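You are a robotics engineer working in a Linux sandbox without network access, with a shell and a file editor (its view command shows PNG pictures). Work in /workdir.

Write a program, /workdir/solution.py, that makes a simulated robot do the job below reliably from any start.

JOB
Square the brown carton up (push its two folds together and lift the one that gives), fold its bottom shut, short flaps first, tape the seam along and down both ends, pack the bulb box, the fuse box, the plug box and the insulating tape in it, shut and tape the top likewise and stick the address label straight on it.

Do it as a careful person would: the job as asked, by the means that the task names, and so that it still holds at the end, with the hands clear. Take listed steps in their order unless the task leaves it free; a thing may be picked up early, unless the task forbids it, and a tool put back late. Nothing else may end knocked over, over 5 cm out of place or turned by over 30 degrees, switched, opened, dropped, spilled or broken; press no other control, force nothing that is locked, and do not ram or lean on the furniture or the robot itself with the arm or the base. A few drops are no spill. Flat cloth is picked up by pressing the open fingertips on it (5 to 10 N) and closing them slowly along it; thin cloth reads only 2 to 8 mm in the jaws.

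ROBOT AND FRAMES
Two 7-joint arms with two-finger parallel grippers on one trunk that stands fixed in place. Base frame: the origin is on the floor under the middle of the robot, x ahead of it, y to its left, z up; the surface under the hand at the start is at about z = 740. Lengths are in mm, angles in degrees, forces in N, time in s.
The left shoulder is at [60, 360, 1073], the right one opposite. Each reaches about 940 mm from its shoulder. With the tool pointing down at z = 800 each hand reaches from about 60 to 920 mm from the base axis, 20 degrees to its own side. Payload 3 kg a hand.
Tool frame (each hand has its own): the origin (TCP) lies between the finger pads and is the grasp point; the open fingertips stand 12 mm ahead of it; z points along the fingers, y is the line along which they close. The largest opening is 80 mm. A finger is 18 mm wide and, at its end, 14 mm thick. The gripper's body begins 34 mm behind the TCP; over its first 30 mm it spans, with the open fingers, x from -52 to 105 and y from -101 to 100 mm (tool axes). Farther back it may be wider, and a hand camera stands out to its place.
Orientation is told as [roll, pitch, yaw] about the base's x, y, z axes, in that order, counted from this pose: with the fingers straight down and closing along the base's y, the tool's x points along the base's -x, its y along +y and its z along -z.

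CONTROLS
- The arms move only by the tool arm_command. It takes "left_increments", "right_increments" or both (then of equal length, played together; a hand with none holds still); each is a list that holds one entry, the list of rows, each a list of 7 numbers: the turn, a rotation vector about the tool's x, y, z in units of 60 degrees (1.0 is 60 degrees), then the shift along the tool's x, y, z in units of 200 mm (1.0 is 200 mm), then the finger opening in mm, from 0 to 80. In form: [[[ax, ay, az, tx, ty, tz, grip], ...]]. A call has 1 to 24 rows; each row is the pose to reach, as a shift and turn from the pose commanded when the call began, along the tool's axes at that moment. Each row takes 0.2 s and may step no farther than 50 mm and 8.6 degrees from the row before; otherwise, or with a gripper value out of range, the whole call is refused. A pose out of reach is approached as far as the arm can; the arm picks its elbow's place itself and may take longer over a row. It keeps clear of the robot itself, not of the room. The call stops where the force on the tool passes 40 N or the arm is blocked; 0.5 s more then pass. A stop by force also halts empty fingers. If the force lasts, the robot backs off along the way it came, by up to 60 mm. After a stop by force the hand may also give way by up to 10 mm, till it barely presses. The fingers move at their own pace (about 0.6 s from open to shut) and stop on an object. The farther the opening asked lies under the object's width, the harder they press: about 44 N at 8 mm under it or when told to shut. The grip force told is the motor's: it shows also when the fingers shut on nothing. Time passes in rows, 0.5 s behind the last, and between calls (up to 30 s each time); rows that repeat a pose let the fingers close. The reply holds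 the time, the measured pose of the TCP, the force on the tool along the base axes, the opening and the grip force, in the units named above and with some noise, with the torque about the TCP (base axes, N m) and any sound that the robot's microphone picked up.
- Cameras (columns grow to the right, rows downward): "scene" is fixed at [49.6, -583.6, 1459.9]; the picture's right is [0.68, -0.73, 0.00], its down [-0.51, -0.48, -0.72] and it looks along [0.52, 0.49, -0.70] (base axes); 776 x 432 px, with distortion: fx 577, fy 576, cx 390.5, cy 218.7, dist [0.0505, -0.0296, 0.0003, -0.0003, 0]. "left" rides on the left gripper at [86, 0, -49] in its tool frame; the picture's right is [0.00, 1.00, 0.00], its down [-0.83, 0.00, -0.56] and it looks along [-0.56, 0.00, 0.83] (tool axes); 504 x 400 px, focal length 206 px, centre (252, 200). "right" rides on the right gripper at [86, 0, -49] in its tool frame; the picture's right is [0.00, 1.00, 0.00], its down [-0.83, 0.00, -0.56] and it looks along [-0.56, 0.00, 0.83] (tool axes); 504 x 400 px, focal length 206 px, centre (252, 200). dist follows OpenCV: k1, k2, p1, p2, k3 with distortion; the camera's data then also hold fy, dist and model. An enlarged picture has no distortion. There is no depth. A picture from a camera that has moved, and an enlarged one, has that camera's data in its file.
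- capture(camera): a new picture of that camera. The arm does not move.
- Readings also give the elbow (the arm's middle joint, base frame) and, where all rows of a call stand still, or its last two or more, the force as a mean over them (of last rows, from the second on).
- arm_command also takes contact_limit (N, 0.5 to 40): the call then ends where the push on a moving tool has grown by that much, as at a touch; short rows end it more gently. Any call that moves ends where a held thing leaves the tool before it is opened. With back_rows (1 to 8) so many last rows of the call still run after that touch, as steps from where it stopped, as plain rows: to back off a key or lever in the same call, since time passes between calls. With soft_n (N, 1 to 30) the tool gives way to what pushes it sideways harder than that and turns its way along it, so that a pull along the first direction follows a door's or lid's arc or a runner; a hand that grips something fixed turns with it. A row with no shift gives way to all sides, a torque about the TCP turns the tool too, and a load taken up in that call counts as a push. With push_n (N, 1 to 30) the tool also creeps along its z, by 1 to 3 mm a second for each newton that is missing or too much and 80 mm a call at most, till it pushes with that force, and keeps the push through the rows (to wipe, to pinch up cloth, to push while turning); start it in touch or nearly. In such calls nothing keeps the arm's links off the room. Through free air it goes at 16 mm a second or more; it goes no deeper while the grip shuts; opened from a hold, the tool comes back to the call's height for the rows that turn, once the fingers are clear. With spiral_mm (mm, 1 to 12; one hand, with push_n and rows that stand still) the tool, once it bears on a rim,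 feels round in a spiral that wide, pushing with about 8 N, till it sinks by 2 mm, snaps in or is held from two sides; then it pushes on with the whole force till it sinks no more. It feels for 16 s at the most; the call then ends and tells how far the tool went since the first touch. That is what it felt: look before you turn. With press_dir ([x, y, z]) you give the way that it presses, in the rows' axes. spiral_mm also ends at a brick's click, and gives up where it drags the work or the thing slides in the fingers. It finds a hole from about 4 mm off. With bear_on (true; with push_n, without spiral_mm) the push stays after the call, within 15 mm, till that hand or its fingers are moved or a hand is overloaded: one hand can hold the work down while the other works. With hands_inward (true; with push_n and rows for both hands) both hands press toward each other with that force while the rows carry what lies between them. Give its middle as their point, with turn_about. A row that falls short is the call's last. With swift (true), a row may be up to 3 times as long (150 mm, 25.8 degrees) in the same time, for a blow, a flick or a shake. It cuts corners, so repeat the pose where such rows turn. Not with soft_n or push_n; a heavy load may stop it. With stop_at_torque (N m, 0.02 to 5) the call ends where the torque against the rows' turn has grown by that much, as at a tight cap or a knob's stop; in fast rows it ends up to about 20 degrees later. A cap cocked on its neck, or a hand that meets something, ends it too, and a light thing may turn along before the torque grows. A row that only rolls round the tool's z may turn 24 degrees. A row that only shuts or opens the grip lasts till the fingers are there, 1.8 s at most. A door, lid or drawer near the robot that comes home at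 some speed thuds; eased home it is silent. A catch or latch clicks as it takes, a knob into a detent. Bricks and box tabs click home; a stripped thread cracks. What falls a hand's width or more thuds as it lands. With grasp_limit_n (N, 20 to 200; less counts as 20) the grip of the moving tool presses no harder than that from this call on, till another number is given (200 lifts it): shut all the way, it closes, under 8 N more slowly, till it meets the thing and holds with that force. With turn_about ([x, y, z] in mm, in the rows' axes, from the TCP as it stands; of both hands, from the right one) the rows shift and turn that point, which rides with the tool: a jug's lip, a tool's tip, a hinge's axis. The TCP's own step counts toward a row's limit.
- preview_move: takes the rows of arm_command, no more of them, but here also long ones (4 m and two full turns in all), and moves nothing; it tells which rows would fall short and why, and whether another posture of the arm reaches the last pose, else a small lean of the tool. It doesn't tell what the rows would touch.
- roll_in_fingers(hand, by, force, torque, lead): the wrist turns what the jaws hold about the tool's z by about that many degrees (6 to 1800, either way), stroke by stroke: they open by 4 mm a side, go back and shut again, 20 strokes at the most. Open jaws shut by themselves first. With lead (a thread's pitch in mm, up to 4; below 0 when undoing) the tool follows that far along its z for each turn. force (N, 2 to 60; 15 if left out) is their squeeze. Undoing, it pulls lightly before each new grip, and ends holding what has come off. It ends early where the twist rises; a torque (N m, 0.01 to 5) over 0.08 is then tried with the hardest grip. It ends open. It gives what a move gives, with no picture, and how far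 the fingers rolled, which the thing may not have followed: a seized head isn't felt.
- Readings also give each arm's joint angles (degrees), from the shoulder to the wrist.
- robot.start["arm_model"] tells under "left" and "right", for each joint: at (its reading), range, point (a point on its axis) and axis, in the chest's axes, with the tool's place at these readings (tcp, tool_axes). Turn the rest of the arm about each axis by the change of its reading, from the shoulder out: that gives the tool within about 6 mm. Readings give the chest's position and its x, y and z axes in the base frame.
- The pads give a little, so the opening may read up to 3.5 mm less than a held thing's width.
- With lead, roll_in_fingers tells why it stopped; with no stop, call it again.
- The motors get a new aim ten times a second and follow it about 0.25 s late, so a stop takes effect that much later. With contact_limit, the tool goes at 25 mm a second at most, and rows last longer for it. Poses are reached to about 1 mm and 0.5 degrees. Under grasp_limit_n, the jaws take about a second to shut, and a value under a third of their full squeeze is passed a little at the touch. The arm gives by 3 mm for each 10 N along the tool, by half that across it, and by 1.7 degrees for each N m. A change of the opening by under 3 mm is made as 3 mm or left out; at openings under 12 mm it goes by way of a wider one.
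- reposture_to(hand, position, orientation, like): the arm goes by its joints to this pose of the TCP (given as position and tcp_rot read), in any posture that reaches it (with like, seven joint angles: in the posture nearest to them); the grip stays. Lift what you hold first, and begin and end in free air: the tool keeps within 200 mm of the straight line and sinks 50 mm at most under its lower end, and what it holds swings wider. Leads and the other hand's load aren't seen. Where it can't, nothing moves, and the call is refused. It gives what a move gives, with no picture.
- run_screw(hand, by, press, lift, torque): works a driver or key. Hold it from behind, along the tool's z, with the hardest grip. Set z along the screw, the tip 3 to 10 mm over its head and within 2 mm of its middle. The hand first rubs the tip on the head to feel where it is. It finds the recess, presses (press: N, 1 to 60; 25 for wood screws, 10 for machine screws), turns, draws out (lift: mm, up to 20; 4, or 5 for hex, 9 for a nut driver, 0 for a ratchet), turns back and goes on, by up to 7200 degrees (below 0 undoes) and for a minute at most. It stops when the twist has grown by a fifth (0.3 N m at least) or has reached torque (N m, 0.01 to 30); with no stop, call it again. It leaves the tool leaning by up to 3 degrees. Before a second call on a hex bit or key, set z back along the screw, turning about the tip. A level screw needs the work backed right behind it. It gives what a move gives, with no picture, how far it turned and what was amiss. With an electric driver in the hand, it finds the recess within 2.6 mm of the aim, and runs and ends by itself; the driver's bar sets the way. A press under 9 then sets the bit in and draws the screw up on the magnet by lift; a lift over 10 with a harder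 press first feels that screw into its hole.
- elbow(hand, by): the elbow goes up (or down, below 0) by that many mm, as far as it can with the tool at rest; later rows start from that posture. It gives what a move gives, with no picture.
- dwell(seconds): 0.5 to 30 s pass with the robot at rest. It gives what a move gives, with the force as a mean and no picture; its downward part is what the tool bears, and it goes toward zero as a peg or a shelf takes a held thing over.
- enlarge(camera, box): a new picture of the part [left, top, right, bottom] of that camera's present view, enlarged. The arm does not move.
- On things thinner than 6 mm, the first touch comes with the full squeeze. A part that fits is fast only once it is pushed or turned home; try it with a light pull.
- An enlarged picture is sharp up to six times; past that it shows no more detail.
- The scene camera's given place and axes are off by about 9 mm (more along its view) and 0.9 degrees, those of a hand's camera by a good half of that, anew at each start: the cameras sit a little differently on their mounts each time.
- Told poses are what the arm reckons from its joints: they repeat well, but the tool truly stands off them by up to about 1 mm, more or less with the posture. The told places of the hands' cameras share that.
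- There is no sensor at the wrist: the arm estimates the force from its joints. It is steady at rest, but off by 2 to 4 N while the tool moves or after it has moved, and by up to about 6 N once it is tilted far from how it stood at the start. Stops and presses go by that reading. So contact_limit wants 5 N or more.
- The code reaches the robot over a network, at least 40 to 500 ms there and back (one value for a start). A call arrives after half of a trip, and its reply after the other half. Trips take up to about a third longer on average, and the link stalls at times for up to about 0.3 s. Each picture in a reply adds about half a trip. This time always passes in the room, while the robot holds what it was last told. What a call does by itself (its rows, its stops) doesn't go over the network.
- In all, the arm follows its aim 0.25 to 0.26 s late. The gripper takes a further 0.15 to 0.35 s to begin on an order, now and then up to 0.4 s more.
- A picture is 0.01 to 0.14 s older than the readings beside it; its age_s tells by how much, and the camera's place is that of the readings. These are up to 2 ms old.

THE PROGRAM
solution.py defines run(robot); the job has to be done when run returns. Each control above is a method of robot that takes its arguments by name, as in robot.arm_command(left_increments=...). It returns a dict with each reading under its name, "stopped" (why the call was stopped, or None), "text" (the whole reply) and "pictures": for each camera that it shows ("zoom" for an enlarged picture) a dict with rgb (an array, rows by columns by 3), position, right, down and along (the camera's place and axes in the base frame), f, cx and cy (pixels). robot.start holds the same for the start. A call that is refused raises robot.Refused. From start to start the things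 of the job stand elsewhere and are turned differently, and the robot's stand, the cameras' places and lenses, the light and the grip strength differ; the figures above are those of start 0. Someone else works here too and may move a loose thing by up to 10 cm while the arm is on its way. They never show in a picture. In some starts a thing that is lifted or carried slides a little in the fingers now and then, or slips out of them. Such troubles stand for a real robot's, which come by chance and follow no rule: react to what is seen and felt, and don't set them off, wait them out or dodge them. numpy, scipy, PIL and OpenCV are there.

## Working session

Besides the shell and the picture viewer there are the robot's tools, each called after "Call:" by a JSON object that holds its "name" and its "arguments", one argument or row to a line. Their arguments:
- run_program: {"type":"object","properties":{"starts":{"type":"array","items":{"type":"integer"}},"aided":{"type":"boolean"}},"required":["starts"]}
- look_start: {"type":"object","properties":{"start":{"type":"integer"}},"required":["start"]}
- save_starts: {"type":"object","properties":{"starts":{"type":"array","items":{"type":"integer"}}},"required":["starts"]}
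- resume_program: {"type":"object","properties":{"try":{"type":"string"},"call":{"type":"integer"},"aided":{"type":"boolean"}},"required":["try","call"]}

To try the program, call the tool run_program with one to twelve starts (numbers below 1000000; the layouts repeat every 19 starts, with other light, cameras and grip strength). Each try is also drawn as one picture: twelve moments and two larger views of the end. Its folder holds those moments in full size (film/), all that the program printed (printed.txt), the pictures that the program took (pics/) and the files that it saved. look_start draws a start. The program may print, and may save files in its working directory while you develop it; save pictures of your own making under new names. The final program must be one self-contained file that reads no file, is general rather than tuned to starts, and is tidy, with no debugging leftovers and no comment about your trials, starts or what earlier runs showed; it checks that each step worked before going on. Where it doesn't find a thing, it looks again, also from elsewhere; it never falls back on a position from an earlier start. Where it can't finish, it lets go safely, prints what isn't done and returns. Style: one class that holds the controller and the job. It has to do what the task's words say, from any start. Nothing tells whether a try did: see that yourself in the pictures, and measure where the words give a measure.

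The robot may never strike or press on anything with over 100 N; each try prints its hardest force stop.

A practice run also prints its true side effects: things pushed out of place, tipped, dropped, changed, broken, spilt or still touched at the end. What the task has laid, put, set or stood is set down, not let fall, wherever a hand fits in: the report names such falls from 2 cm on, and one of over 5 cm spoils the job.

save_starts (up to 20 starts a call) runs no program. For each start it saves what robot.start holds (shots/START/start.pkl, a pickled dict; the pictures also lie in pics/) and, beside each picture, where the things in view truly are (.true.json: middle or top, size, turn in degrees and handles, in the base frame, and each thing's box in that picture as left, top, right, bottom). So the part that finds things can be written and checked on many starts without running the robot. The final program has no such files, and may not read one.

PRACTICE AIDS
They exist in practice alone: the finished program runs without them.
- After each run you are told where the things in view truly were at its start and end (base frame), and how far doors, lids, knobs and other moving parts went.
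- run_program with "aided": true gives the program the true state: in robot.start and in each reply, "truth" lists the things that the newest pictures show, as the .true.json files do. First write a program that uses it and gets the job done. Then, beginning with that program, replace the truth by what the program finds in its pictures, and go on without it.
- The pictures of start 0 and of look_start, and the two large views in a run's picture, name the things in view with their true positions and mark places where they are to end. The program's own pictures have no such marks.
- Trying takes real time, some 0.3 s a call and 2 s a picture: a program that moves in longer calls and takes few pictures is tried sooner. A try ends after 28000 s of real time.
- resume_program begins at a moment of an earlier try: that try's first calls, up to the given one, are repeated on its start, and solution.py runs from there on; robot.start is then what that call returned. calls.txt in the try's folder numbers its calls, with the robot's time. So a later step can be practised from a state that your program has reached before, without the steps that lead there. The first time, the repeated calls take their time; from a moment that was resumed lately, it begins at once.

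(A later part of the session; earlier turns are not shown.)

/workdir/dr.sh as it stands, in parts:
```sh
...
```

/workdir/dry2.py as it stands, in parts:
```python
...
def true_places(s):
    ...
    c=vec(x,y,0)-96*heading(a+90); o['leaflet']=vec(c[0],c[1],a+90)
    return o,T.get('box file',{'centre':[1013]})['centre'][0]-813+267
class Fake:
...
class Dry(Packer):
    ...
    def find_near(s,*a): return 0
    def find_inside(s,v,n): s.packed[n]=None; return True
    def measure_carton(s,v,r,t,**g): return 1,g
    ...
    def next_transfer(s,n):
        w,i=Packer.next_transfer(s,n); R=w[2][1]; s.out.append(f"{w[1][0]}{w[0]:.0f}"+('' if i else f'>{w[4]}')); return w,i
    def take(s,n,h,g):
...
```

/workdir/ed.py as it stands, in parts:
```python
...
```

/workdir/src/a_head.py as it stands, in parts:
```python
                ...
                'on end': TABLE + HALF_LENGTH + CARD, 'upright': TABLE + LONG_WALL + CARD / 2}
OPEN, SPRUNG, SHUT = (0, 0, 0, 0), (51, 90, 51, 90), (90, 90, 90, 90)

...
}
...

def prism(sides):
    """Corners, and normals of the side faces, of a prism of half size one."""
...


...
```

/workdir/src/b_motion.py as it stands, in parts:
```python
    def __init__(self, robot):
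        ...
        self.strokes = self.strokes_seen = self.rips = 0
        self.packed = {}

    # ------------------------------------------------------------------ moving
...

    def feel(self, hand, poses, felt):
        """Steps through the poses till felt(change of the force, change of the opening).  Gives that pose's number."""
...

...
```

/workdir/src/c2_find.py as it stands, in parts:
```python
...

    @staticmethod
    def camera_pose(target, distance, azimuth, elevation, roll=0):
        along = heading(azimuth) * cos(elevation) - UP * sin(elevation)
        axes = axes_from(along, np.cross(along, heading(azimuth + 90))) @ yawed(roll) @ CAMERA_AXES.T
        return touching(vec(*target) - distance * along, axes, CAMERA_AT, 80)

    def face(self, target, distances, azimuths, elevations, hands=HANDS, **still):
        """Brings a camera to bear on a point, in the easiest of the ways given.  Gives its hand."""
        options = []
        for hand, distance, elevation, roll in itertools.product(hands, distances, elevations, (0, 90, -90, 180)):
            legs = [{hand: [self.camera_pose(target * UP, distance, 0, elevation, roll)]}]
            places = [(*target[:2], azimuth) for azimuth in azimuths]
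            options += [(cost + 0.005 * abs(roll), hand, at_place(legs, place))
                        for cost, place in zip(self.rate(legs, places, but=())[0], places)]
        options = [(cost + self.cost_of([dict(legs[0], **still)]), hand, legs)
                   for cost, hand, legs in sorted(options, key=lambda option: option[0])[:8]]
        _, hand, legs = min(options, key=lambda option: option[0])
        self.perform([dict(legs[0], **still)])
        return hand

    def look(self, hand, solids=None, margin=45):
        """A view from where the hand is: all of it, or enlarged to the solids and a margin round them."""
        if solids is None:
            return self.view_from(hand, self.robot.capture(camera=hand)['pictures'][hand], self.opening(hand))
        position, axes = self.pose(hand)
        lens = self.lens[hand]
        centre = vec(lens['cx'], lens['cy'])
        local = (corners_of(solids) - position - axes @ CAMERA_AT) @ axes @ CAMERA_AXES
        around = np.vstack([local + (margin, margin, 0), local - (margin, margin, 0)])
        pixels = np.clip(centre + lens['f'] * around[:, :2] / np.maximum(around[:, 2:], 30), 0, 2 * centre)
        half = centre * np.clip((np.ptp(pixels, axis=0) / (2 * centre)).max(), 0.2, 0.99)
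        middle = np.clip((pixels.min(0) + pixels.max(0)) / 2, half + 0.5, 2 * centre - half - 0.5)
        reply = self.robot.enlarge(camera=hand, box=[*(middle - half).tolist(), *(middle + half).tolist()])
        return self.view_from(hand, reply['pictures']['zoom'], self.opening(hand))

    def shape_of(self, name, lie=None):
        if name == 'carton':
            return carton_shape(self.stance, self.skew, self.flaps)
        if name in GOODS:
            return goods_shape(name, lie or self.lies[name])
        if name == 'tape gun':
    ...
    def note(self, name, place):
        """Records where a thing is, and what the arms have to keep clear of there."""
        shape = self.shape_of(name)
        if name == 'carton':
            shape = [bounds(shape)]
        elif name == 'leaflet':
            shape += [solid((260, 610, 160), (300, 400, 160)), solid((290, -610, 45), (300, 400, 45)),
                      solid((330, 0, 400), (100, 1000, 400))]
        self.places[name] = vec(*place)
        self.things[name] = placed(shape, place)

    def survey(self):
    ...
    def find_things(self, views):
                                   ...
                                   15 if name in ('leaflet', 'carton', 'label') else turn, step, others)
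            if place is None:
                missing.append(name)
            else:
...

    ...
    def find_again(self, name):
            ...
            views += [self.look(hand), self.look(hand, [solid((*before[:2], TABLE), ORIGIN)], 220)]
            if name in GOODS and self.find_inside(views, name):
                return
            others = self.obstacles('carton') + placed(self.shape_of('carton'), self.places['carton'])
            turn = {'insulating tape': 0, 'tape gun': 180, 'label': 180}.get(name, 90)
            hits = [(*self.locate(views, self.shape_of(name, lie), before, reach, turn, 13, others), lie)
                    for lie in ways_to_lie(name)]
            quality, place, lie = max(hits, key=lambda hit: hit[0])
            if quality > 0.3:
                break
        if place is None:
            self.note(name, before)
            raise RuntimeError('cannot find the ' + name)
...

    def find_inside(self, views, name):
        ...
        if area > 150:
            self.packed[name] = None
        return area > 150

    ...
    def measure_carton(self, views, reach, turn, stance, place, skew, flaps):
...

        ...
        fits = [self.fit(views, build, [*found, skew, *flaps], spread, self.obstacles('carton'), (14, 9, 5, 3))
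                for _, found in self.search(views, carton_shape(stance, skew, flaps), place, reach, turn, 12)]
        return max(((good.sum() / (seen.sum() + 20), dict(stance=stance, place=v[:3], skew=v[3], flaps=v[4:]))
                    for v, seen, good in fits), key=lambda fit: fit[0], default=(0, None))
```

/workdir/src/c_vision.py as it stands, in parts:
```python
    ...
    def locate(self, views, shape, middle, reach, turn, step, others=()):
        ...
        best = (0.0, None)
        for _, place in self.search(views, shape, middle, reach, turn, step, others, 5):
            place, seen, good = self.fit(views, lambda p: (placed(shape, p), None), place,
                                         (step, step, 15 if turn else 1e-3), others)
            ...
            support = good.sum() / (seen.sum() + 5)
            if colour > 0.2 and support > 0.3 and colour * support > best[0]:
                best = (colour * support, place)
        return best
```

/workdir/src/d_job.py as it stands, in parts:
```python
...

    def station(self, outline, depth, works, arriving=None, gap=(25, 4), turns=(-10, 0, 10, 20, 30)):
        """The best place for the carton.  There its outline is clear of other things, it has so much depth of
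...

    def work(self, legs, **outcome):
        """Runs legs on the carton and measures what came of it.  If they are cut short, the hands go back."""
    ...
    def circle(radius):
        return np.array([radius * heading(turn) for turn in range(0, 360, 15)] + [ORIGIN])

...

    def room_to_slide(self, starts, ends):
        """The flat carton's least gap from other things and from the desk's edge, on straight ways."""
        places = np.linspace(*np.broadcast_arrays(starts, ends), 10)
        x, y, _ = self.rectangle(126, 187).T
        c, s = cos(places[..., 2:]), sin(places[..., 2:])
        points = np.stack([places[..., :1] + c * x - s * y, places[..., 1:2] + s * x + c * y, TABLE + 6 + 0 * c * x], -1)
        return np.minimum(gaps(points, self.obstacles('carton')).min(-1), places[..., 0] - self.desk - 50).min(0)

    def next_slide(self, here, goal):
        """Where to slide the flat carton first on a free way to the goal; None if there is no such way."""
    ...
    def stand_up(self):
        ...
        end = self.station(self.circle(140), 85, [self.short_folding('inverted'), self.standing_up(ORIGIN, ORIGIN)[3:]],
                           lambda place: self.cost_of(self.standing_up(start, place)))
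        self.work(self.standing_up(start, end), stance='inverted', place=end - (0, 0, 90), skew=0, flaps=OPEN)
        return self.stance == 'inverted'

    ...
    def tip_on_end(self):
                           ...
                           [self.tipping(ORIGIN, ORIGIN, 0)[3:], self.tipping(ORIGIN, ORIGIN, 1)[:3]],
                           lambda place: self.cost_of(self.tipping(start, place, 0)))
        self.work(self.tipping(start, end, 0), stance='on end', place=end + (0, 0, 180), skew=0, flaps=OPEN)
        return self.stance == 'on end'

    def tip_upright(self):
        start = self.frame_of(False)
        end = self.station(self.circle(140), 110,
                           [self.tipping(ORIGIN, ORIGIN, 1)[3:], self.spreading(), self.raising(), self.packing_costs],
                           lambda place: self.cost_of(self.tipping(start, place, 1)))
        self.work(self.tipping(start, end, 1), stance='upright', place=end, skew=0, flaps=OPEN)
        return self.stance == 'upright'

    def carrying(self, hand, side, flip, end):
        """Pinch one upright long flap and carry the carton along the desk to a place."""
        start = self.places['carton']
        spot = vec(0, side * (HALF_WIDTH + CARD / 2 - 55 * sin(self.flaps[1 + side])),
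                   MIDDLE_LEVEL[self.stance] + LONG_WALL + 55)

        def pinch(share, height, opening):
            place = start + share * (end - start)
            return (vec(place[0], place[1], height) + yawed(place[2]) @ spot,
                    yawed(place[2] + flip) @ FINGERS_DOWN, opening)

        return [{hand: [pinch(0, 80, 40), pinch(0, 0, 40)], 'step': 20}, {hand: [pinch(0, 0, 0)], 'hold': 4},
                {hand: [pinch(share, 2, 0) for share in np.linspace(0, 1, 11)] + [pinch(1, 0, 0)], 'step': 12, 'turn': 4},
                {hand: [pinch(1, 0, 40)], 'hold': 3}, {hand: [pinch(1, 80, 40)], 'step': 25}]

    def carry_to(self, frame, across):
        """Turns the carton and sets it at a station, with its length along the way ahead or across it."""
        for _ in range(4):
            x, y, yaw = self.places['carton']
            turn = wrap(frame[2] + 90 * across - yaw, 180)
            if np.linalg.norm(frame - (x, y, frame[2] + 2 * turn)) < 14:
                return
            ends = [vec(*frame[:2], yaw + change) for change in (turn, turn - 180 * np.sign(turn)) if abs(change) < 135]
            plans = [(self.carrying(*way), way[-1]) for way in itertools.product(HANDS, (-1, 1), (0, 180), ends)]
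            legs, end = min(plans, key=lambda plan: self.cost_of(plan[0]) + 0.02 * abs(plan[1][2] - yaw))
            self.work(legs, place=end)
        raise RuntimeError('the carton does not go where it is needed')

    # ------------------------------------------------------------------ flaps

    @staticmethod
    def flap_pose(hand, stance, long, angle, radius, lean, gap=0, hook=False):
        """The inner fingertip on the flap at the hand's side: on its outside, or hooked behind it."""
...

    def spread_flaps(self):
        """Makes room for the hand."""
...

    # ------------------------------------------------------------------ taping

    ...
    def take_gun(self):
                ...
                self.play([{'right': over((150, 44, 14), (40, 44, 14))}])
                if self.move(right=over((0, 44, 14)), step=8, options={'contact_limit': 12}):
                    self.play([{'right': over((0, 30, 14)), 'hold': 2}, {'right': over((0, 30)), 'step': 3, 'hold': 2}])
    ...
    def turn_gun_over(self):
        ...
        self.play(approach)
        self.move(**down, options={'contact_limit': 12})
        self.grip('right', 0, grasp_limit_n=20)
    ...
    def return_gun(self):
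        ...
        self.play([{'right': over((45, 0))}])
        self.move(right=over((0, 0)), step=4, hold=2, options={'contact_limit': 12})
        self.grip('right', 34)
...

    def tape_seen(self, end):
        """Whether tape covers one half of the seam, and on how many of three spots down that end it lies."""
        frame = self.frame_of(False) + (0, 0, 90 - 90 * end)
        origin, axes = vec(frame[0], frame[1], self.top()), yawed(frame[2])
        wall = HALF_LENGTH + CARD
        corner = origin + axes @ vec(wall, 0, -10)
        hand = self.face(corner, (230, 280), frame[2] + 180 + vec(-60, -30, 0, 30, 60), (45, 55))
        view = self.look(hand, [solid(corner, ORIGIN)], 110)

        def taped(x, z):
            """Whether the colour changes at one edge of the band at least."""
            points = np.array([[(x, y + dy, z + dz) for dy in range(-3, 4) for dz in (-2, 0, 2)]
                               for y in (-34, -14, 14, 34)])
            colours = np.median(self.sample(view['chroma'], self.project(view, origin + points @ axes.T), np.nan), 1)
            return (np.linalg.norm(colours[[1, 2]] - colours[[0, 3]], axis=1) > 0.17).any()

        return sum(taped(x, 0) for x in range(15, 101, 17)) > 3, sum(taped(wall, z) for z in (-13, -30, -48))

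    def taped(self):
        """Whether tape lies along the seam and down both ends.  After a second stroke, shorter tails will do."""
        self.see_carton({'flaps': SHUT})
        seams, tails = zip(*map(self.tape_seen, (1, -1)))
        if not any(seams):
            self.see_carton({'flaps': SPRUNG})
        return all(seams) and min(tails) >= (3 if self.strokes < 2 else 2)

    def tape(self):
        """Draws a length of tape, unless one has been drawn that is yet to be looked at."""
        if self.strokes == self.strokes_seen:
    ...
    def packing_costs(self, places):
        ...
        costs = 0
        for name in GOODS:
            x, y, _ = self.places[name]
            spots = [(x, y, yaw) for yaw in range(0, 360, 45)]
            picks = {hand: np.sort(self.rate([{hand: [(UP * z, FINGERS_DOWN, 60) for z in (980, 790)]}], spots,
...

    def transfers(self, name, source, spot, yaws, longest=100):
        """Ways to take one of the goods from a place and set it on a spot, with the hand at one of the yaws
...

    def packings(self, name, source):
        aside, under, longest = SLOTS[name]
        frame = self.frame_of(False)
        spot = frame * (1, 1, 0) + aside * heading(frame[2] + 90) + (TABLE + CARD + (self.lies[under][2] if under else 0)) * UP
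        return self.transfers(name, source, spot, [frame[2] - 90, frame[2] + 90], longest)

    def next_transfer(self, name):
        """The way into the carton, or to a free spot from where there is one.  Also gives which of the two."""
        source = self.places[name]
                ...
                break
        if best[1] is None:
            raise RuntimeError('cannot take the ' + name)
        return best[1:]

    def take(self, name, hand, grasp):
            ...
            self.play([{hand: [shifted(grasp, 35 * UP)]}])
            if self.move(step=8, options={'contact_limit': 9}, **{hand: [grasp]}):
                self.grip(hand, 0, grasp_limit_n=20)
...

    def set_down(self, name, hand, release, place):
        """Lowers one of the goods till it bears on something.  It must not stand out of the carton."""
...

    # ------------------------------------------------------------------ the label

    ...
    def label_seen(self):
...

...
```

View /workdir/v/a.png

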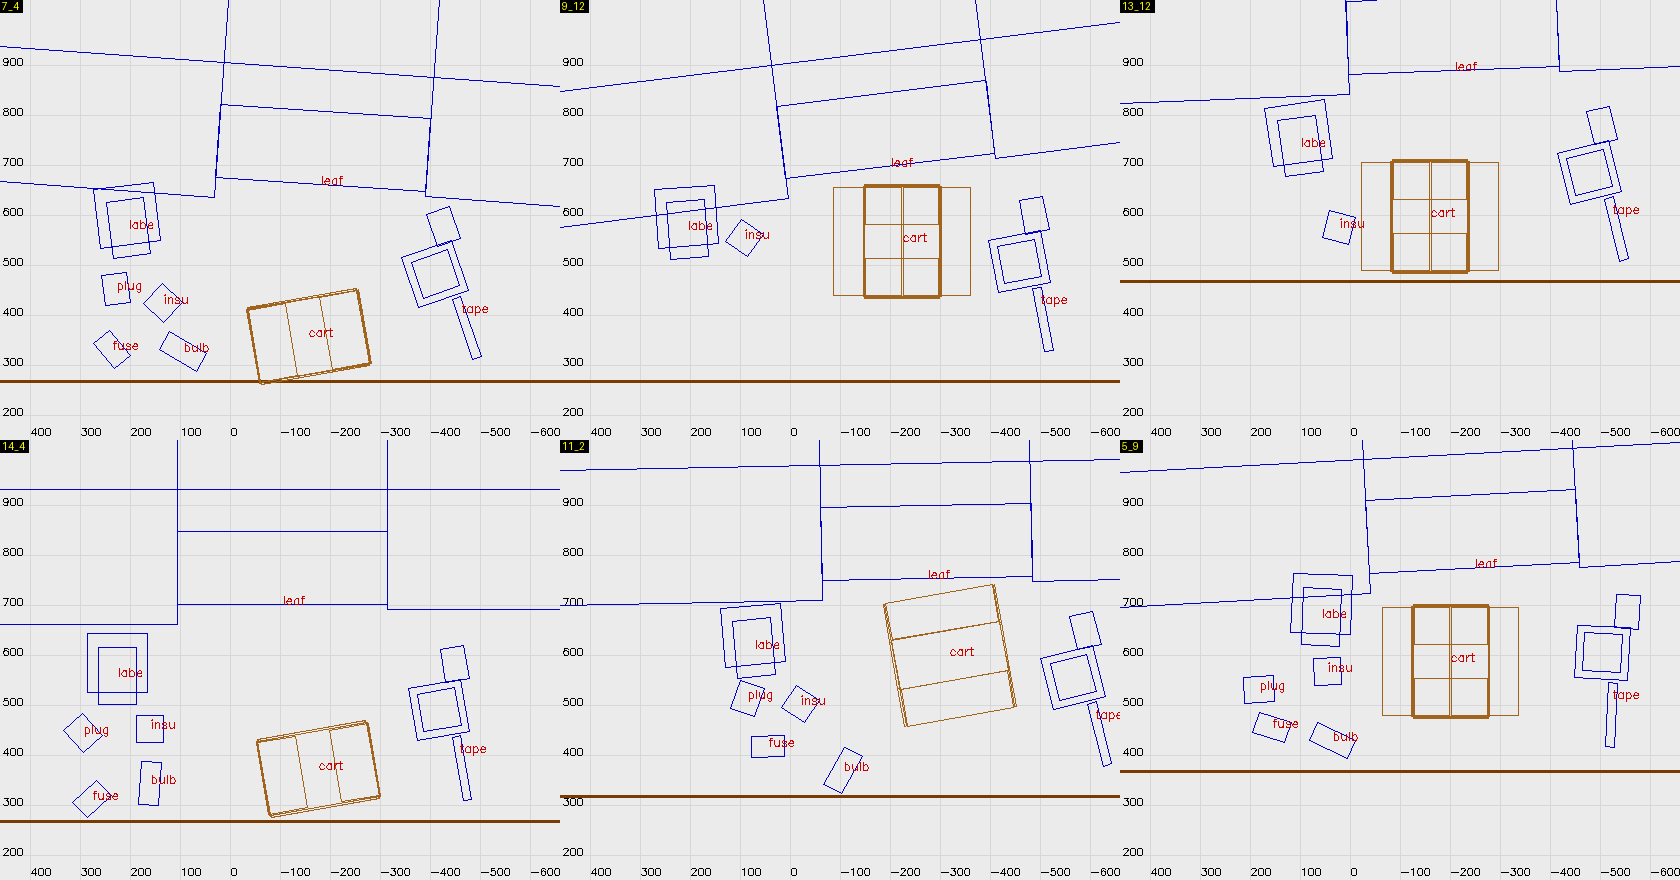

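```bash
cd /workdir && cp -r src src_076 && cat > e7.py <<'E'
from ed import *
# --- vision
sub('c_vision.py',"""        for _, place in self.search(views, shape, middle, reach, turn, step, others, 5):
""","""        for place in [middle] + [found for _, found in self.search(views, shape, middle, reach, turn, step, others, 5)]:
""")
sub('c_vision.py',"""            if colour > 0.2 and support > 0.3 and colour * support > best[0]:
                best = (colour * support, place)
""","""            if support > 0.3 and colour > (0.2 if support < 0.6 else 0.05) and colour * support ** 2 > best[0]:
                best = (colour * support ** 2, place)
""")
sub('c2_find.py',"""                for _, found in self.search(views, carton_shape(stance, skew, flaps), place, reach, turn, 12)]
""","""                for _, found in [(0, place)] + self.search(views, carton_shape(stance, skew, flaps), place, reach, turn, 12)]
""")
sub('c2_find.py',"""        shape = self.shape_of(name)
        if name == 'carton':
            shape = [bounds(shape)]
        elif name == 'leaflet':
            shape += [solid((260, 610, 160), (300, 400, 160)), solid((290, -610, 45), (300, 400, 45)),
                      solid((330, 0, 400), (100, 1000, 400))]
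        self.places[name] = vec(*place)
        self.things[name] = placed(shape, place)
""","""        shape = self.shape_of(name)
        self.places[name] = vec(*place)
        self.things[name] = placed([bounds(shape)] if name == 'carton' else shape, place)
        if name == 'leaflet':
            self.things[name] += placed(BACK_OF_DESK, (*place[:2], 0))
""")
sub('a_head.py',"""def prism(sides):""","""# What stands beside and behind the leaflet is kept clear of as a whole.
BACK_OF_DESK = [solid((260, 610, 160), (300, 400, 160)), solid((290, -610, 45), (300, 400, 45)),
                solid((330, 0, 400), (100, 1000, 400))]


def prism(sides):""")
# --- motion
sub('b_motion.py',"""    def feel(self, hand, poses, felt):""",'''    def lower(self, hand, pose, limit, step=8):
        """Moves to a pose unless something is in the way.  The joints' friction can feign a touch, so one counts
        only if it is felt again at the same spot."""
        for again in range(5):
            before = self.aim[hand][0]
            if self.move(step=step, hold=2, options={'contact_limit': limit + 3 * bool(again)}, **{hand: [pose]}):
                return True
            if again and np.linalg.norm(self.aim[hand][0] - before) < 4:
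                break
            step = 3
        return False

    def feel(self, hand, poses, felt):''')
sub('d_job.py',"if self.move(right=over((0, 44, 14)), step=8, options={'contact_limit': 12}):","if self.lower('right', *over((0, 44, 14)), 12):")
sub('d_job.py',"if self.move(step=8, options={'contact_limit': 9}, **{hand: [grasp]}):","if self.lower(hand, grasp, 9):")
sub('d_job.py',"self.move(right=over((0, 0)), step=4, hold=2, options={'contact_limit': 12})","self.lower('right', *over((0, 0)), 12, 4)")
sub('d_job.py',"self.move(**down, options={'contact_limit': 12})","self.lower('right', *down['right'], 12)")
# --- stations
between('d_job.py',"    def station(self","    def work(self",'''    def station(self, outline, depth, works, arriving, gap=(25, 4), turns=(-10, 0, 10, 20, 30)):
        """The best place for the carton.  There its outline is clear of other things, it has so much depth of
        desk on the robot's side, and the arms can do the works, even if it comes to stand a little off.  Works are
        legs laid out round the origin, or functions that rate places.  Arriving rates the way to one place."""
        def rated(work, places, tries):
            return work(places) if callable(work) else self.rate(work, places, tries)[0]

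        here = self.places['carton']
        xs = np.arange(self.desk + depth - 10, self.places['leaflet'][0] - 80, 15)
        ys = self.places['leaflet'][1] + np.arange(-240, 241, 24)
        places = np.array([*itertools.product(xs, ys, turns), self.frame_of(True), self.frame_of(False)])
        costs = (penalty(self.room_on_way(outline, places, places, 1), *gap)
                 + penalty(places[:, 0] - self.desk - depth, 15, -15) + NO_GO * (np.abs(places[:, 2]) > 55)
                 + 0.01 * np.linalg.norm(places[:, :2] - here[:2], axis=1) + 0.02 * np.abs(places[:, 2]))
        for work in works:
            fit = costs < min(NO_GO, costs.min() + 40)
            costs[~fit] += NO_GO
            if fit.any():
                costs[fit] += rated(work, places[fit], 20)
        least, best = 2 * NO_GO, None
        for index in costs.argsort()[:80]:
            if costs[index] > min(least - 4, NO_GO):
                break
            way = arriving(places[index])
            if way < NO_GO and costs[index] + way < least:
                around = places[index] + np.array([(4, 4, 3), (4, -4, -3), (-4, 4, -3), (-4, -4, 3)])
                risk = np.mean(sum(rated(work, around, 40) for work in works) >= NO_GO)
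                if costs[index] + way + 40 * risk < least:
                    least, best = costs[index] + way + 40 * risk, places[index]
        if best is None:
            raise RuntimeError('no room on the desk')
        return best

    def room_on_way(self, outline, starts, ends, count=10):
        """The least gap between an outline of the carton and other things, on straight ways."""
        places = np.linspace(*np.broadcast_arrays(starts, ends), count)
        x, y, _ = outline.T
        c, s = cos(places[..., 2:]), sin(places[..., 2:])
        points = np.stack([places[..., :1] + c * x - s * y, places[..., 1:2] + s * x + c * y, TABLE + 10 + 0 * c * x], -1)
        return gaps(points, self.obstacles('carton')).min((0, -1))

    def way_cost(self, outline, start, end):
        """How near the carton comes to other things on its way."""
        return penalty(self.room_on_way(outline, start, end), 20, min(5, self.room_on_way(outline, start, start) - 3))

''')
sub('d_job.py',"""        return np.array([radius * heading(turn) for turn in range(0, 360, 15)] + [ORIGIN])""",
"""        return np.array([radius * ring / 4 * heading(turn) for ring in (1, 2, 3, 4) for turn in range(0, 360, 60 // ring)])""")
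between('d_job.py',"    def room_to_slide","    def next_slide",'''    def room_to_slide(self, starts, ends):
        """The flat carton's least gap from other things and from the desk's edge, on straight ways."""
        return np.minimum(self.room_on_way(self.rectangle(126, 187), starts, ends),
                          np.minimum(starts, ends)[..., 0] - self.desk - 50)

''')
sub('d_job.py',"""                           lambda place: self.cost_of(self.standing_up(start, place)))
""","""                           lambda place: self.cost_of(self.standing_up(start, place))
                           + self.way_cost(self.rectangle(120, 114), start, place))
""")
sub('d_job.py',"""                           lambda place: self.cost_of(self.tipping(start, place, 0)))
""","""                           lambda place: self.cost_of(self.tipping(start, place, 0))
                           + self.way_cost(self.rectangle(125, 80), start, place))
""")
between('d_job.py',"    def tip_upright","    # ------------------------------------------------------------------ flaps",'''    def tip_upright(self):
        start = self.frame_of(False)
        end = self.station(self.circle(140), 110,
                           [self.tipping(ORIGIN, ORIGIN, 1)[3:], self.spreading(), self.raising(), self.packing_costs],
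                           lambda place: self.cost_of(self.tipping(start, place, 1)) + self.crowding(place)
                           + self.way_cost(self.rectangle(115, 80), start, place))
        self.work(self.tipping(start, end, 1), stance='upright', place=end, skew=0, flaps=OPEN)
        return self.stance == 'upright'

    def carrying(self, hand, flap, flip, end):
        """Pinch one upright flap and carry the carton along the desk to a place."""
        start = self.places['carton']
        half, wall = (HALF_LENGTH, SHORT_WALL) if flap % 2 else (HALF_WIDTH, LONG_WALL)
        spot = (heading(90 * flap - 90) * (half + CARD / 2 - 55 * sin(self.flaps[flap]))
                + (MIDDLE_LEVEL[self.stance] + wall + 55) * UP)

        def pinch(share, height, opening):
            pose = spot + height * UP, yawed(90 * flap + flip) @ FINGERS_DOWN, opening
            return pose_at(pose, start + share * (end - start))

        return [{hand: [pinch(0, 80, 40), pinch(0, 0, 40)], 'step': 20}, {hand: [pinch(0, 0, 0)], 'hold': 4},
                {hand: [pinch(share, 2, 0) for share in np.linspace(0, 1, 11)] + [pinch(1, 0, 0)], 'step': 12, 'turn': 4},
                {hand: [pinch(1, 0, 40)], 'hold': 3}, {hand: [pinch(1, 80, 40)], 'step': 25}]

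    def best_carrying(self, frame, across):
        """The cost, the legs and the end of the easiest carry to a station; no legs if the carton stands there."""
        x, y, yaw = start = self.places['carton']
        turn = wrap(frame[2] + 90 * across - yaw, 180)
        if np.linalg.norm(frame - (x, y, frame[2] + 2 * turn)) < 10:
            return 0, None, start
        plans = [(NO_GO, [], start)]
        for change in (turn, turn - 180 * np.sign(turn)):
            end = vec(*frame[:2], yaw + change)
            cost = 3 + 0.02 * abs(change) + self.way_cost(self.rectangle(114, 79), start, end)
            if abs(change) < 135 and cost < NO_GO:
                for way in itertools.product(HANDS, (0, 2) if self.flaps[::2].min() > -25 else (1, 3), (0, 180)):
                    plans.append((cost + self.cost_of(self.carrying(*way, end)), self.carrying(*way, end), end))
        return min(plans, key=lambda plan: plan[0])

    def carry_for(self, works, across, depth=85, extra=lambda place: 0, **choice):
        """Sets the carton where the works can be done, with its length along the way ahead or across it."""
        frame = self.station(self.circle(140), depth, works,
                             lambda place: self.best_carrying(place, across)[0] + extra(place), **choice)
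        for _ in range(4):
            _, legs, end = self.best_carrying(frame, across)
            if not legs:
                return
            self.work(legs, place=end)

''')
between('d_job.py',"    def spread_flaps","    # ------------------------------------------------------------------ taping",'''    def fold(self, legs, across, flaps):
        """Works on the flaps, after carrying the carton elsewhere if the arms can't do it where it stands."""
        frame = self.frame_of(across)
        if abs(frame[2]) > 55 or self.rate(legs, [frame], 150)[0][0] >= NO_GO:
            self.carry_for([legs], across)
        self.work(at_place(legs, self.frame_of(across)), flaps=flaps)

    def spread_flaps(self):
        """Makes room for the hand."""
        self.fold(self.spreading(), False, SPREAD)
        return self.flaps[::2].max() < -40

    def raise_flaps(self):
        self.see_carton()
        self.fold(self.raising() if self.flaps[::2].max() < 0 else self.spreading(22), False, (-6, 0, -6, 0))
        return self.flaps[::2].max() < 0 and self.flaps[::2].min() > -22

    def fold_short(self):
        if self.stance == 'upright' and self.flaps[::2].max() > 2:
            self.raise_flaps()
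        self.fold(self.short_folding(self.stance), True, (self.flaps[0], 90, self.flaps[2], 90))
        return self.flaps[1::2].min() > 82

    def stroke_costs(self, places):
        self.hold_gun(GUN_SEAT)
        costs = self.rate(self.whole_stroke(), places, 24)[0]
        self.loads['right'] = NO_LOAD
        return costs

    def fold_long(self):
        """Folds the long flaps at the place where the seam will be taped.  They spring half open again."""
        if self.flaps[::2].max() < 15:
            later = self.tipping(ORIGIN, ORIGIN, 0)[:2] if self.stance == 'inverted' else self.label_laying('left', 1)
            self.carry_for([self.stroke_costs, self.long_folding(self.stance), later], False, 112,
                           turns=(10, 20, 30, 40, 50))
        self.work(at_place(self.long_folding(self.stance), self.frame_of(False)), flaps=SPRUNG)
        self.strokes = self.strokes_seen = 0
        return self.flaps[::2].min() > 35

''')
sub('a_head.py',"OPEN, SPRUNG, SHUT = (0, 0, 0, 0), (51, 90, 51, 90), (90, 90, 90, 90)","OPEN, SPREAD, SPRUNG, SHUT = (0, 0, 0, 0), (-52, 0, -52, 0), (51, 90, 51, 90), (90, 90, 90, 90)")
# --- tape check
between('d_job.py',"    def tape_seen","    def taped",'''    def tape_seen(self, end):
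        """Whether tape covers one half of the seam, and on how many of three spots down that end it lies.
        Glare can hide it, so what isn't seen is looked for from another side too."""
        frame = self.frame_of(False) + (0, 0, 90 - 90 * end)
        origin, axes = vec(frame[0], frame[1], self.top()), yawed(frame[2])
        wall = HALF_LENGTH + CARD
        corner = origin + axes @ vec(wall, 0, -10)
        spots = [(x, 0) for x in range(15, 101, 17)] + [(wall, z) for z in (-13, -30, -48)]

        def band(view, x, z):
            """Whether the colour changes at one edge of the band at least."""
            points = np.array([[(x, y + dy, z + dz) for dy in range(-3, 4) for dz in (-2, 0, 2)]
                               for y in (-34, -14, 14, 34)])
            colours = np.median(self.sample(view['chroma'], self.project(view, origin + points @ axes.T), np.nan), 1)
            return (np.linalg.norm(colours[[1, 2]] - colours[[0, 3]], axis=1) > 0.17).any()

        seen, azimuths = np.zeros(len(spots), bool), frame[2] + 180 + np.arange(-60, 61, 20)
        for _ in range(2):
            hand = self.face(corner, (230, 280), azimuths, (45, 55))
            view = self.look(hand, [solid(corner, ORIGIN)], 110)
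            seen |= [band(view, *spot) for spot in spots]
            if seen[:6].sum() > 3 and seen[6:].all():
                break
            along = view['axes'][:, 2]
            azimuths = azimuths[np.abs(wrap(azimuths - np.degrees(np.arctan2(along[1], along[0])))) > 30]
        return seen[:6].sum() > 3, seen[6:].sum()

''')
# --- packing
between('d_job.py',"    def transfers","    @staticmethod\n    def small_things",'''    @staticmethod
    def holding(size, point, yaw, holds, opening):
        """Poses of the hand on a thing that stands on a point.  A hold is a pitch, and a spot on the thing."""
        return [(point + max(size[2] + rise, 18) * UP - offset * heading(yaw),
                 yawed(yaw) @ FINGERS_DOWN @ about(LEFT, pitch), opening) for pitch, offset, rise in holds]

    @staticmethod
    def hull_of(poses):
        points = hand_points(poses[0][2])
        return np.array([position + points @ axes.T for position, axes, _ in poses])

    def tightness(self, poses, solids):
        """How near the hand comes to the solids and to the desk, on its way down to each of the poses."""
        points = self.hull_of(poses) + UP * np.arange(0, 71, 14)[:, None, None, None]
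        near = [part for part in solids if gaps(poses[0][0], [part]) < 330]
        return penalty(np.minimum(gaps(points, near), points[..., 2] - TABLE + 6).min((0, 2)), 9, 2)

    def grasps(self, name, source, solids, longest=100):
        """For each way round that the jaws can take one of the goods: its turn, holds, poses and their costs."""
        size, round_ = self.lies[name], name == 'insulating tape'
        for turn in range(0, 360, 30 if round_ else 90):
            length, width = size[:2] if turn % 180 == 0 else size[1::-1]
            if width <= 70 and length <= longest:
                reach = 0 if round_ else length / 2 - 12
                holds = np.array(list(itertools.product(
                    range(-10, 31, 5), np.unique(np.linspace(-reach, reach, 7)), (-4, 1))))
                poses = self.holding(size, vec(*source[:2], TABLE), source[2] + turn, holds, min(80, width + 20))
                costs = self.tightness(poses, solids) + np.abs(holds + (0, 0, 4)) @ (0.02, 0.05, 0.6) + 0.04 * width
                if costs.min() < NO_GO:
                    yield turn, holds, poses, costs

    def crowding(self, place):
        """How much an open carton at the place hinders the taking of the goods that are yet to be packed."""
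        carton, names = placed(carton_shape('upright', 0, SPREAD), place), [n for n in GOODS if n not in self.packed]
        total = 0
        for number, name in enumerate(names):
            if gaps(vec(*self.places[name][:2], TABLE + 100), carton) < 130:
                solids = self.obstacles('carton', *names[:number + 1]) + carton
                total += min([40] + [costs.min() for *_, costs in self.grasps(name, self.places[name], solids)]) - 2
        return total

    def transfers(self, name, source, spot, yaws, longest=100):
        """Ways to take one of the goods from a place and set it on a spot, with the hand at one of the yaws
        there: (cost, hand, grasp, release, the thing's place after it), the best first."""
        others = self.obstacles(name, 'carton')
        solids = others + placed(self.shape_of('carton'), self.places['carton'])
        ways = []
        for (turn, holds, grasps, taking), yaw in itertools.product(self.grasps(name, source, solids, longest), yaws):
            releases = self.holding(self.lies[name], spot, yaw, holds, grasps[0][2])
            if spot[2] > TABLE:
                costs = taking + self.inside_costs(self.hull_of(releases)) + self.tightness(releases, others)
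            else:
                costs = taking + self.tightness(releases, solids)
            best = costs.argmin()
            for hand in HANDS * bool(costs[best] < NO_GO):
                reaching = sum(self.cost_of([{hand: [self.over(pose), pose]}], self.small_things())
                               for pose in (grasps[best], releases[best]))
                ways.append((costs[best] + reaching, hand, grasps[best], releases[best], vec(*spot[:2], yaw - turn)))
        return sorted((way for way in ways if way[0] < NO_GO), key=lambda way: way[0])

''')
sub('d_job.py',"""        for name in GOODS:
            x, y, _ = self.places[name]
""","""        for name in GOODS.keys() - self.packed:
            x, y, _ = self.places[name]
""")
sub('d_job.py',"""        if best[1] is None:
            raise RuntimeError('cannot take the ' + name)
        return best[1:]
""","""        return best[1:]
""")
between('d_job.py',"    def packings","    def next_transfer",'''    def packings(self, name, source):
        aside, under, longest = SLOTS[name]
        frame = self.frame_of(False)
        spot = frame * (1, 1, 0) + aside * self.packing_side * heading(frame[2] + 90)
        spot[2] = TABLE + CARD + (self.lies[under][2] if under else 0)
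        return self.transfers(name, source, spot, [frame[2] - 90, frame[2] + 90], longest)

''')
between('d_job.py',"    def set_down","    # ------------------------------------------------------------------ the label",'''    def set_down(self, name, hand, release, place, below=0, above=15):
        """Lowers one of the goods till it bears on something, which may be so much below or above what is planned."""
        self.stage([{hand: [shifted(self.over(release), 0, 0), shifted(release, 0, 0)]}], self.small_things())
        self.play([{hand: [shifted(release, 150 * UP, 0)]}])
        self.lower(hand, shifted(release, (1 - below) * UP, 0), 14, 4 if below else 8)
        if not self.holds(hand):
            raise RuntimeError('the ' + name + ' has slipped out')
        if self.aim[hand][0][2] > release[0][2] + above:
            self.packing_side *= -1
            self.play([{hand: [shifted(self.over(release), 0, 0)], 'step': 20}])
            raise RuntimeError('the ' + name + ' does not go down')
        opening = min(self.opening(hand) + 16, 80)
        self.grip(hand, opening, grasp_limit_n=200)
        self.put_down(hand, name, place)
        self.play([{hand: [shifted(self.over(release), 0, opening)], 'step': 20}])

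    def pack(self, name):
        for _ in range(4):
            if name in self.packed:
                break
            way, inside = self.next_transfer(name)
            if way is None:
                self.carry_for([self.raising(), self.packing_costs], False, 110, self.crowding)
                continue
            _, hand, grasp, release, place = way
            if not self.take(name, hand, grasp):
                continue
            if inside and self.jumbled:
                height = release[0][2] - grasp[0][2]
                self.set_down(name, hand, release, place, height, self.top() - TABLE - 10 - height - self.lies[name][2])
            else:
                self.set_down(name, hand, release, place)
            if inside:
                del self.things[name]
                if not self.find_inside([self.look(hand)], name):
                    self.find_again(name)
        return name in self.packed

''')
sub('b_motion.py',"        self.packed = {}\n","        self.packed, self.jumbled, self.packing_side = set(), False, 1\n") if 'self.packed = {}' in open('src/b_motion.py').read() else sub('a_head.py',"        self.packed = {}\n","        self.packed, self.jumbled, self.packing_side = set(), False, 1\n")
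sub('c2_find.py',"self.packed[name] = None","self.packed.add(name)")
between('c2_find.py',"            if name in GOODS and self.find_inside(views, name):","        if place is None:\n            self.note(name, before)",'''            if name in GOODS and self.find_inside(views, name):
                self.jumbled = True
                return
            others = self.obstacles('carton') + placed(self.shape_of('carton'), self.places['carton'])
            turn = {'insulating tape': 0, 'tape gun': 180, 'label': 180}.get(name, 90)
            hits = [(*self.locate(views, self.shape_of(name, lie), before, reach, turn, 13, others), lie)
                    for lie in ways_to_lie(name)]
            quality, place, lie = max(hits, key=lambda hit: hit[0] * (1.3 if hit[2] == self.lies.get(name) else 1))
            if quality > 0.2 and (azimuth or lie == self.lies.get(name)):
                break
''')
# --- label
sub('d_job.py',"""        _, place = self.locate([view], shape, frame, 90, 45, 10)
        return None if place is None else (place - frame) @ yawed(frame[2])
""","""        quality, place = self.locate([view], shape, frame, 90, 45, 10)
        return (place - frame) @ yawed(frame[2]) if quality > 0.15 else None
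""")
sub('d_job.py',"""        if self.label_seen() is None:
            hand""","""        if not self.label_taken or self.label_seen() is None:
            hand""")
sub('d_job.py',"""        self.held, self.loads[hand] = (hand, 'label', lay)""","""        self.label_taken = True
        self.held, self.loads[hand] = (hand, 'label', lay)""")
f='b_motion.py' if 'self.jumbled' in open('src/b_motion.py').read() else 'a_head.py'
sub(f,"set(), False, 1\n","set(), False, 1\n        self.label_taken = False\n")
sub('dev.py',"        if r > 10: s.keep(","        s.keep(")
sub('dev.py',"s.__dict__.update(st)\n","s.__dict__.update(st); s.packed = set(s.packed)\n")
s=open('dry2.py').read()
s=s.replace("s.packed[n]=None","s.packed.add(n)").replace("-813+267","-813+254").replace("""w,i=Packer.next_transfer(s,n); R=w[2][1]; s.out.append(f"{w[1][0]}{w[0]:.0f}"+('' if i else f'>{w[4]}')); return w,i""","""w,i=Packer.next_transfer(s,n); s.out.append(f"{w[1][0]}{w[0]:.0f}"+('' if i else f'>{w[4]}') if w else 'NOWAY'); return w,i""")
open('dry2.py','w').write(s)
E
python3 e7.py && head -30 src/b_motion.py | grep -n "def \|class" ; time ./dr.sh '[7,9,13,11]' 500
```

```text
1:    def __init__(self, robot):
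24:    def pose(self, hand):
28:    def angles(self, hand):
Traceback (most recent call last):
  File "/workdir/dry2.py", line 4, in <module>
    exec(''.join(open('src/'+f+'.py').read() for f in('a_head','b_motion','c_vision','c2_find','d_job')))
    ~~~~^^^^^^^^^^^^^^^^^^^^^^^^^^^^^^^^^^^^^^^^^^^^^^^^^^^^^^^^^^^^^^^^^^^^^^^^^^^^^^^^^^^^^^^^^^^^^^^^^
  File "<string>", line 1750
    return sum(taped(x, 0) for x in range(15, 101, 17)) > 3, sum(taped(wall, z) for z in (-13, -30, -48))
                                                                                                         ^
IndentationError: unindent does not match any outer indentation level
Traceback (most recent call last):
  File "/workdir/dry2.py", line 4, in <module>
    exec(''.join(open('src/'+f+'.py').read() for f in('a_head','b_motion','c_vision','c2_find','d_job')))
    ~~~~^^^^^^^^^^^^^^^^^^^^^^^^^^^^^^^^^^^^^^^^^^^^^^^^^^^^^^^^^^^^^^^^^^^^^^^^^^^^^^^^^^^^^^^^^^^^^^^^^
  File "<string>", line 1750
    return sum(taped(x, 0) for x in range(15, 101, 17)) > 3, sum(taped(wall, z) for z in (-13, -30, -48))
                                                                                                         ^
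IndentationError: unindent does not match any outer indentation level
real	0m0.069s
user	0m0.110s
sys	0m0.014s
```

```bash
cd /workdir && cat > e7.py <<'E'
from ed import *
between('d_job.py',"    def taped(x, z):","    def taped(self)","")
E
python3 e7.py; grep -n -A3 "return seen\[:6\]" src/d_job.py; cat > t20.py <<'E'
from t13 import *
import glob
def truth(d,name):
    t=d['truth'].get(name); return t and vec(*t['centre'][:2],t['yaw'])
for f in sorted(glob.glob('runs/07[46]*/v*_near.pkl')):
    P,d=load(f); n=d['name']; P.lies={k:ways_to_lie(k)[0] for k in (*GOODS,'tape gun')}; t=truth(d,n)
    if t is None: continue
    turn={'insulating tape':0,'plug box':90}.get(n,20)
    print(f[5:],n,t,P.locate(d['views'],P.shape_of(n),t+(1,1,1),14,turn,7,P.obstacles(n)))
for f in sorted(glob.glob('runs/076*/v*_again.pkl')):
    P,d=load(f); n=d['name']; t=truth(d,n)
    if 'start10' in f and 'v362' not in f: continue
    others=P.obstacles('carton',n)+placed(P.shape_of('carton'),P.places['carton'])
    print(f[5:],n,len(d['views']),['%.2f'%P.locate(d['views'],P.shape_of(n,l),t+(30,30,40),170,90*('box' in n),13,others)[0] for l in ways_to_lie(n)])
for f in sorted(glob.glob('runs/076*/v*_label.pkl')):
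    P,d=load(f); shape=[solid((0,0,P.top()-TABLE),(57,38,.2),colour='white')]
    print(f[5:],'%.2f'%P.locate(d['views'],shape,P.frame_of(False),90,45,10)[0],end='; ')
for f in ('399','401'):
    P,d=load(f'runs/076_start2/v{f}_carton.pkl'); print(P.measure_carton(d['views'],*d['args'],**dict(d['guess'],flaps=(-6,0,-6,0))))
E
python3 t20.py; time ./dr.sh '[7,9,13,11]' 500
```

```text
599:        return seen[:6].sum() > 3, seen[6:].sum()
600-
601-    def taped(self):
602-        """Whether tape lies along the seam and down both ends.  After a second stroke, shorter tails will do."""
074_start15/v328_near.pkl fuse box [395. 105. -99.] (np.float64(0.23100546736163632), array([396.5, 107.5, -99.6]))
076_start11/v319_near.pkl bulb box [ 173. -122.   39.] (0.0, None)
076_start11/v351_near.pkl bulb box [ 173. -122.   39.] (0.0, None)
076_start11/v383_near.pkl bulb box [ 173. -122.   39.] (0.0, None)
076_start11/v415_near.pkl bulb box [ 173. -122.   39.] (0.0, None)
076_start14/v355_near.pkl fuse box [312. 276. -47.] (np.float64(0.1284135013808558), array([312.6, 278.2, -46.7]))
076_start6/v327_near.pkl fuse box [360. 204.   7.] (np.float64(0.2201644831684489), array([359.8, 206. ,   7.1]))
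076_start6/v342_near.pkl fuse box [360. 204.   7.] (np.float64(0.17205159357627742), array([357.8, 205.1,   8.6]))
076_start11/v338_again.pkl bulb box 6 ['0.00', '0.00']
076_start11/v370_again.pkl bulb box 6 ['0.00', '0.00']
076_start11/v402_again.pkl bulb box 6 ['0.00', '0.00']
076_start11/v434_again.pkl bulb box 6 ['0.00', '0.00']
076_start12/v328_again.pkl bulb box 2 ['0.58', '0.19']
076_start12/v345_again.pkl bulb box 2 ['0.58', '0.11']
076_start12/v362_again.pkl bulb box 2 ['0.59', '0.12']
076_start14/v366_again.pkl fuse box 2 ['0.43', '0.37', '0.40']
076_start14/v383_again.pkl fuse box 2 ['0.49', '0.36', '0.41']
076_start14/v417_again.pkl plug box 2 ['0.59', '0.43', '0.65']
076_start4/v373_again.pkl insulating tape 2 ['0.34']
076_start5/v312_again.pkl bulb box 2 ['0.49', '0.10']
076_start6/v337_again.pkl fuse box 2 ['0.48', '0.41', '0.31']
076_start6/v352_again.pkl fuse box 2 ['0.51', '0.45', '0.32']
076_start10/v831_label.pkl 0.02; 076_start10/v834_label.pkl 0.02; 076_start12/v613_label.pkl 0.00; 076_start12/v652_label.pkl 0.59; 076_start14/v737_label.pkl 0.00; 076_start14/v780_label.pkl 0.64; 076_start4/v594_label.pkl 0.02; 076_start4/v597_label.pkl 0.03; (np.float64(0.8186903472993663), {'stance': 'upright', 'place': array([ 583.2, -188.5,   -0.8]), 'skew': np.float64(-1.485902475494875), 'flaps': array([-5.7,  2.3, -6.6,  1.6])})
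(np.float64(0.6364476420643905), {'stance': 'upright', 'place': array([ 584. , -209.9,   -0.9]), 'skew': np.float64(-2.052299580856613), 'flaps': array([ -7.9,   2.9, -21.8,   1.2])})
7 |0 |1 [ 479 -133 0] drag[ 80 47 -11] [ 479 -133 0] |2 [ 344 -229 20] |3 |4 [ 431 -205 40] |5 |6 [ 479 -253 20] !work/tip_on_end24 |7 [ 519 -157 0] !work/tip_upright19 |8 |9 r4 |10 r5 |11 l16 |12 r6 |13 |14 [ 479 -109 0] |15 [ 476 -181 40] |16 |17 |18 |19 calls 511 t1034 cpu88 [(195, 'right', 10, 16), (199, 'right', -13, 2), (450, 'right', 10, 16), (454, 'right', -13, 2)]
9 |0 |1 [ 509 -177 0] drag[48 1 0] [ 509 -177 0] !work/square_up16 |2 [ 389 -225 20] |3 |4 [ 446 -201 40] |5 |6 [ 509 -273 20] |7 [ 549 -225 0] |8 |9 r5 |10 r4 |11 l5>[ 434 25 -270] r6 |12 r7 |13 |14 [ 524 -153 0] |15 [ 521 -225 30] |16 |17 |18 |19 calls 514 t1043 cpu115 []
11 |0 |1 [ 574 -251 10] drag[-4 15 6] [ 574 -251 10] !work/square_up15 |2 [ 409 -299 10] |3 |4 [ 466 -299 30] |5 |6 [ 529 -251 30] |7 [ 569 -299 0] |8 |9 r5 |10 r5 |11 l4>[384 -75 -45] r5 |12 r5 |13 |14 [ 544 -251 0] |15 [ 511 -251 30] |16 |17 |18 |19 calls 513 t1041 cpu179 []
13 |0 |1 [ 544 -208 10] drag[-76 21 11] [ 544 -208 10] |2 [ 529 -160 10] |3 |4 [ 586 -208 20] |5 |6 [ 574 -184 0] |7 [ 599 -184 0] |8 |9 r7 |10 r7 |11 r16 |12 r12 |13 |14 [ 599 -184 0] |15 [ 586 -112 30] |16 |17 |18 |19 calls 482 t987 cpu107 []
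real	4m54.685s
user	7m54.759s
sys	0m10.305s
```

```bash
cd /workdir && python3 mk.py
```

```text
(no output)
```

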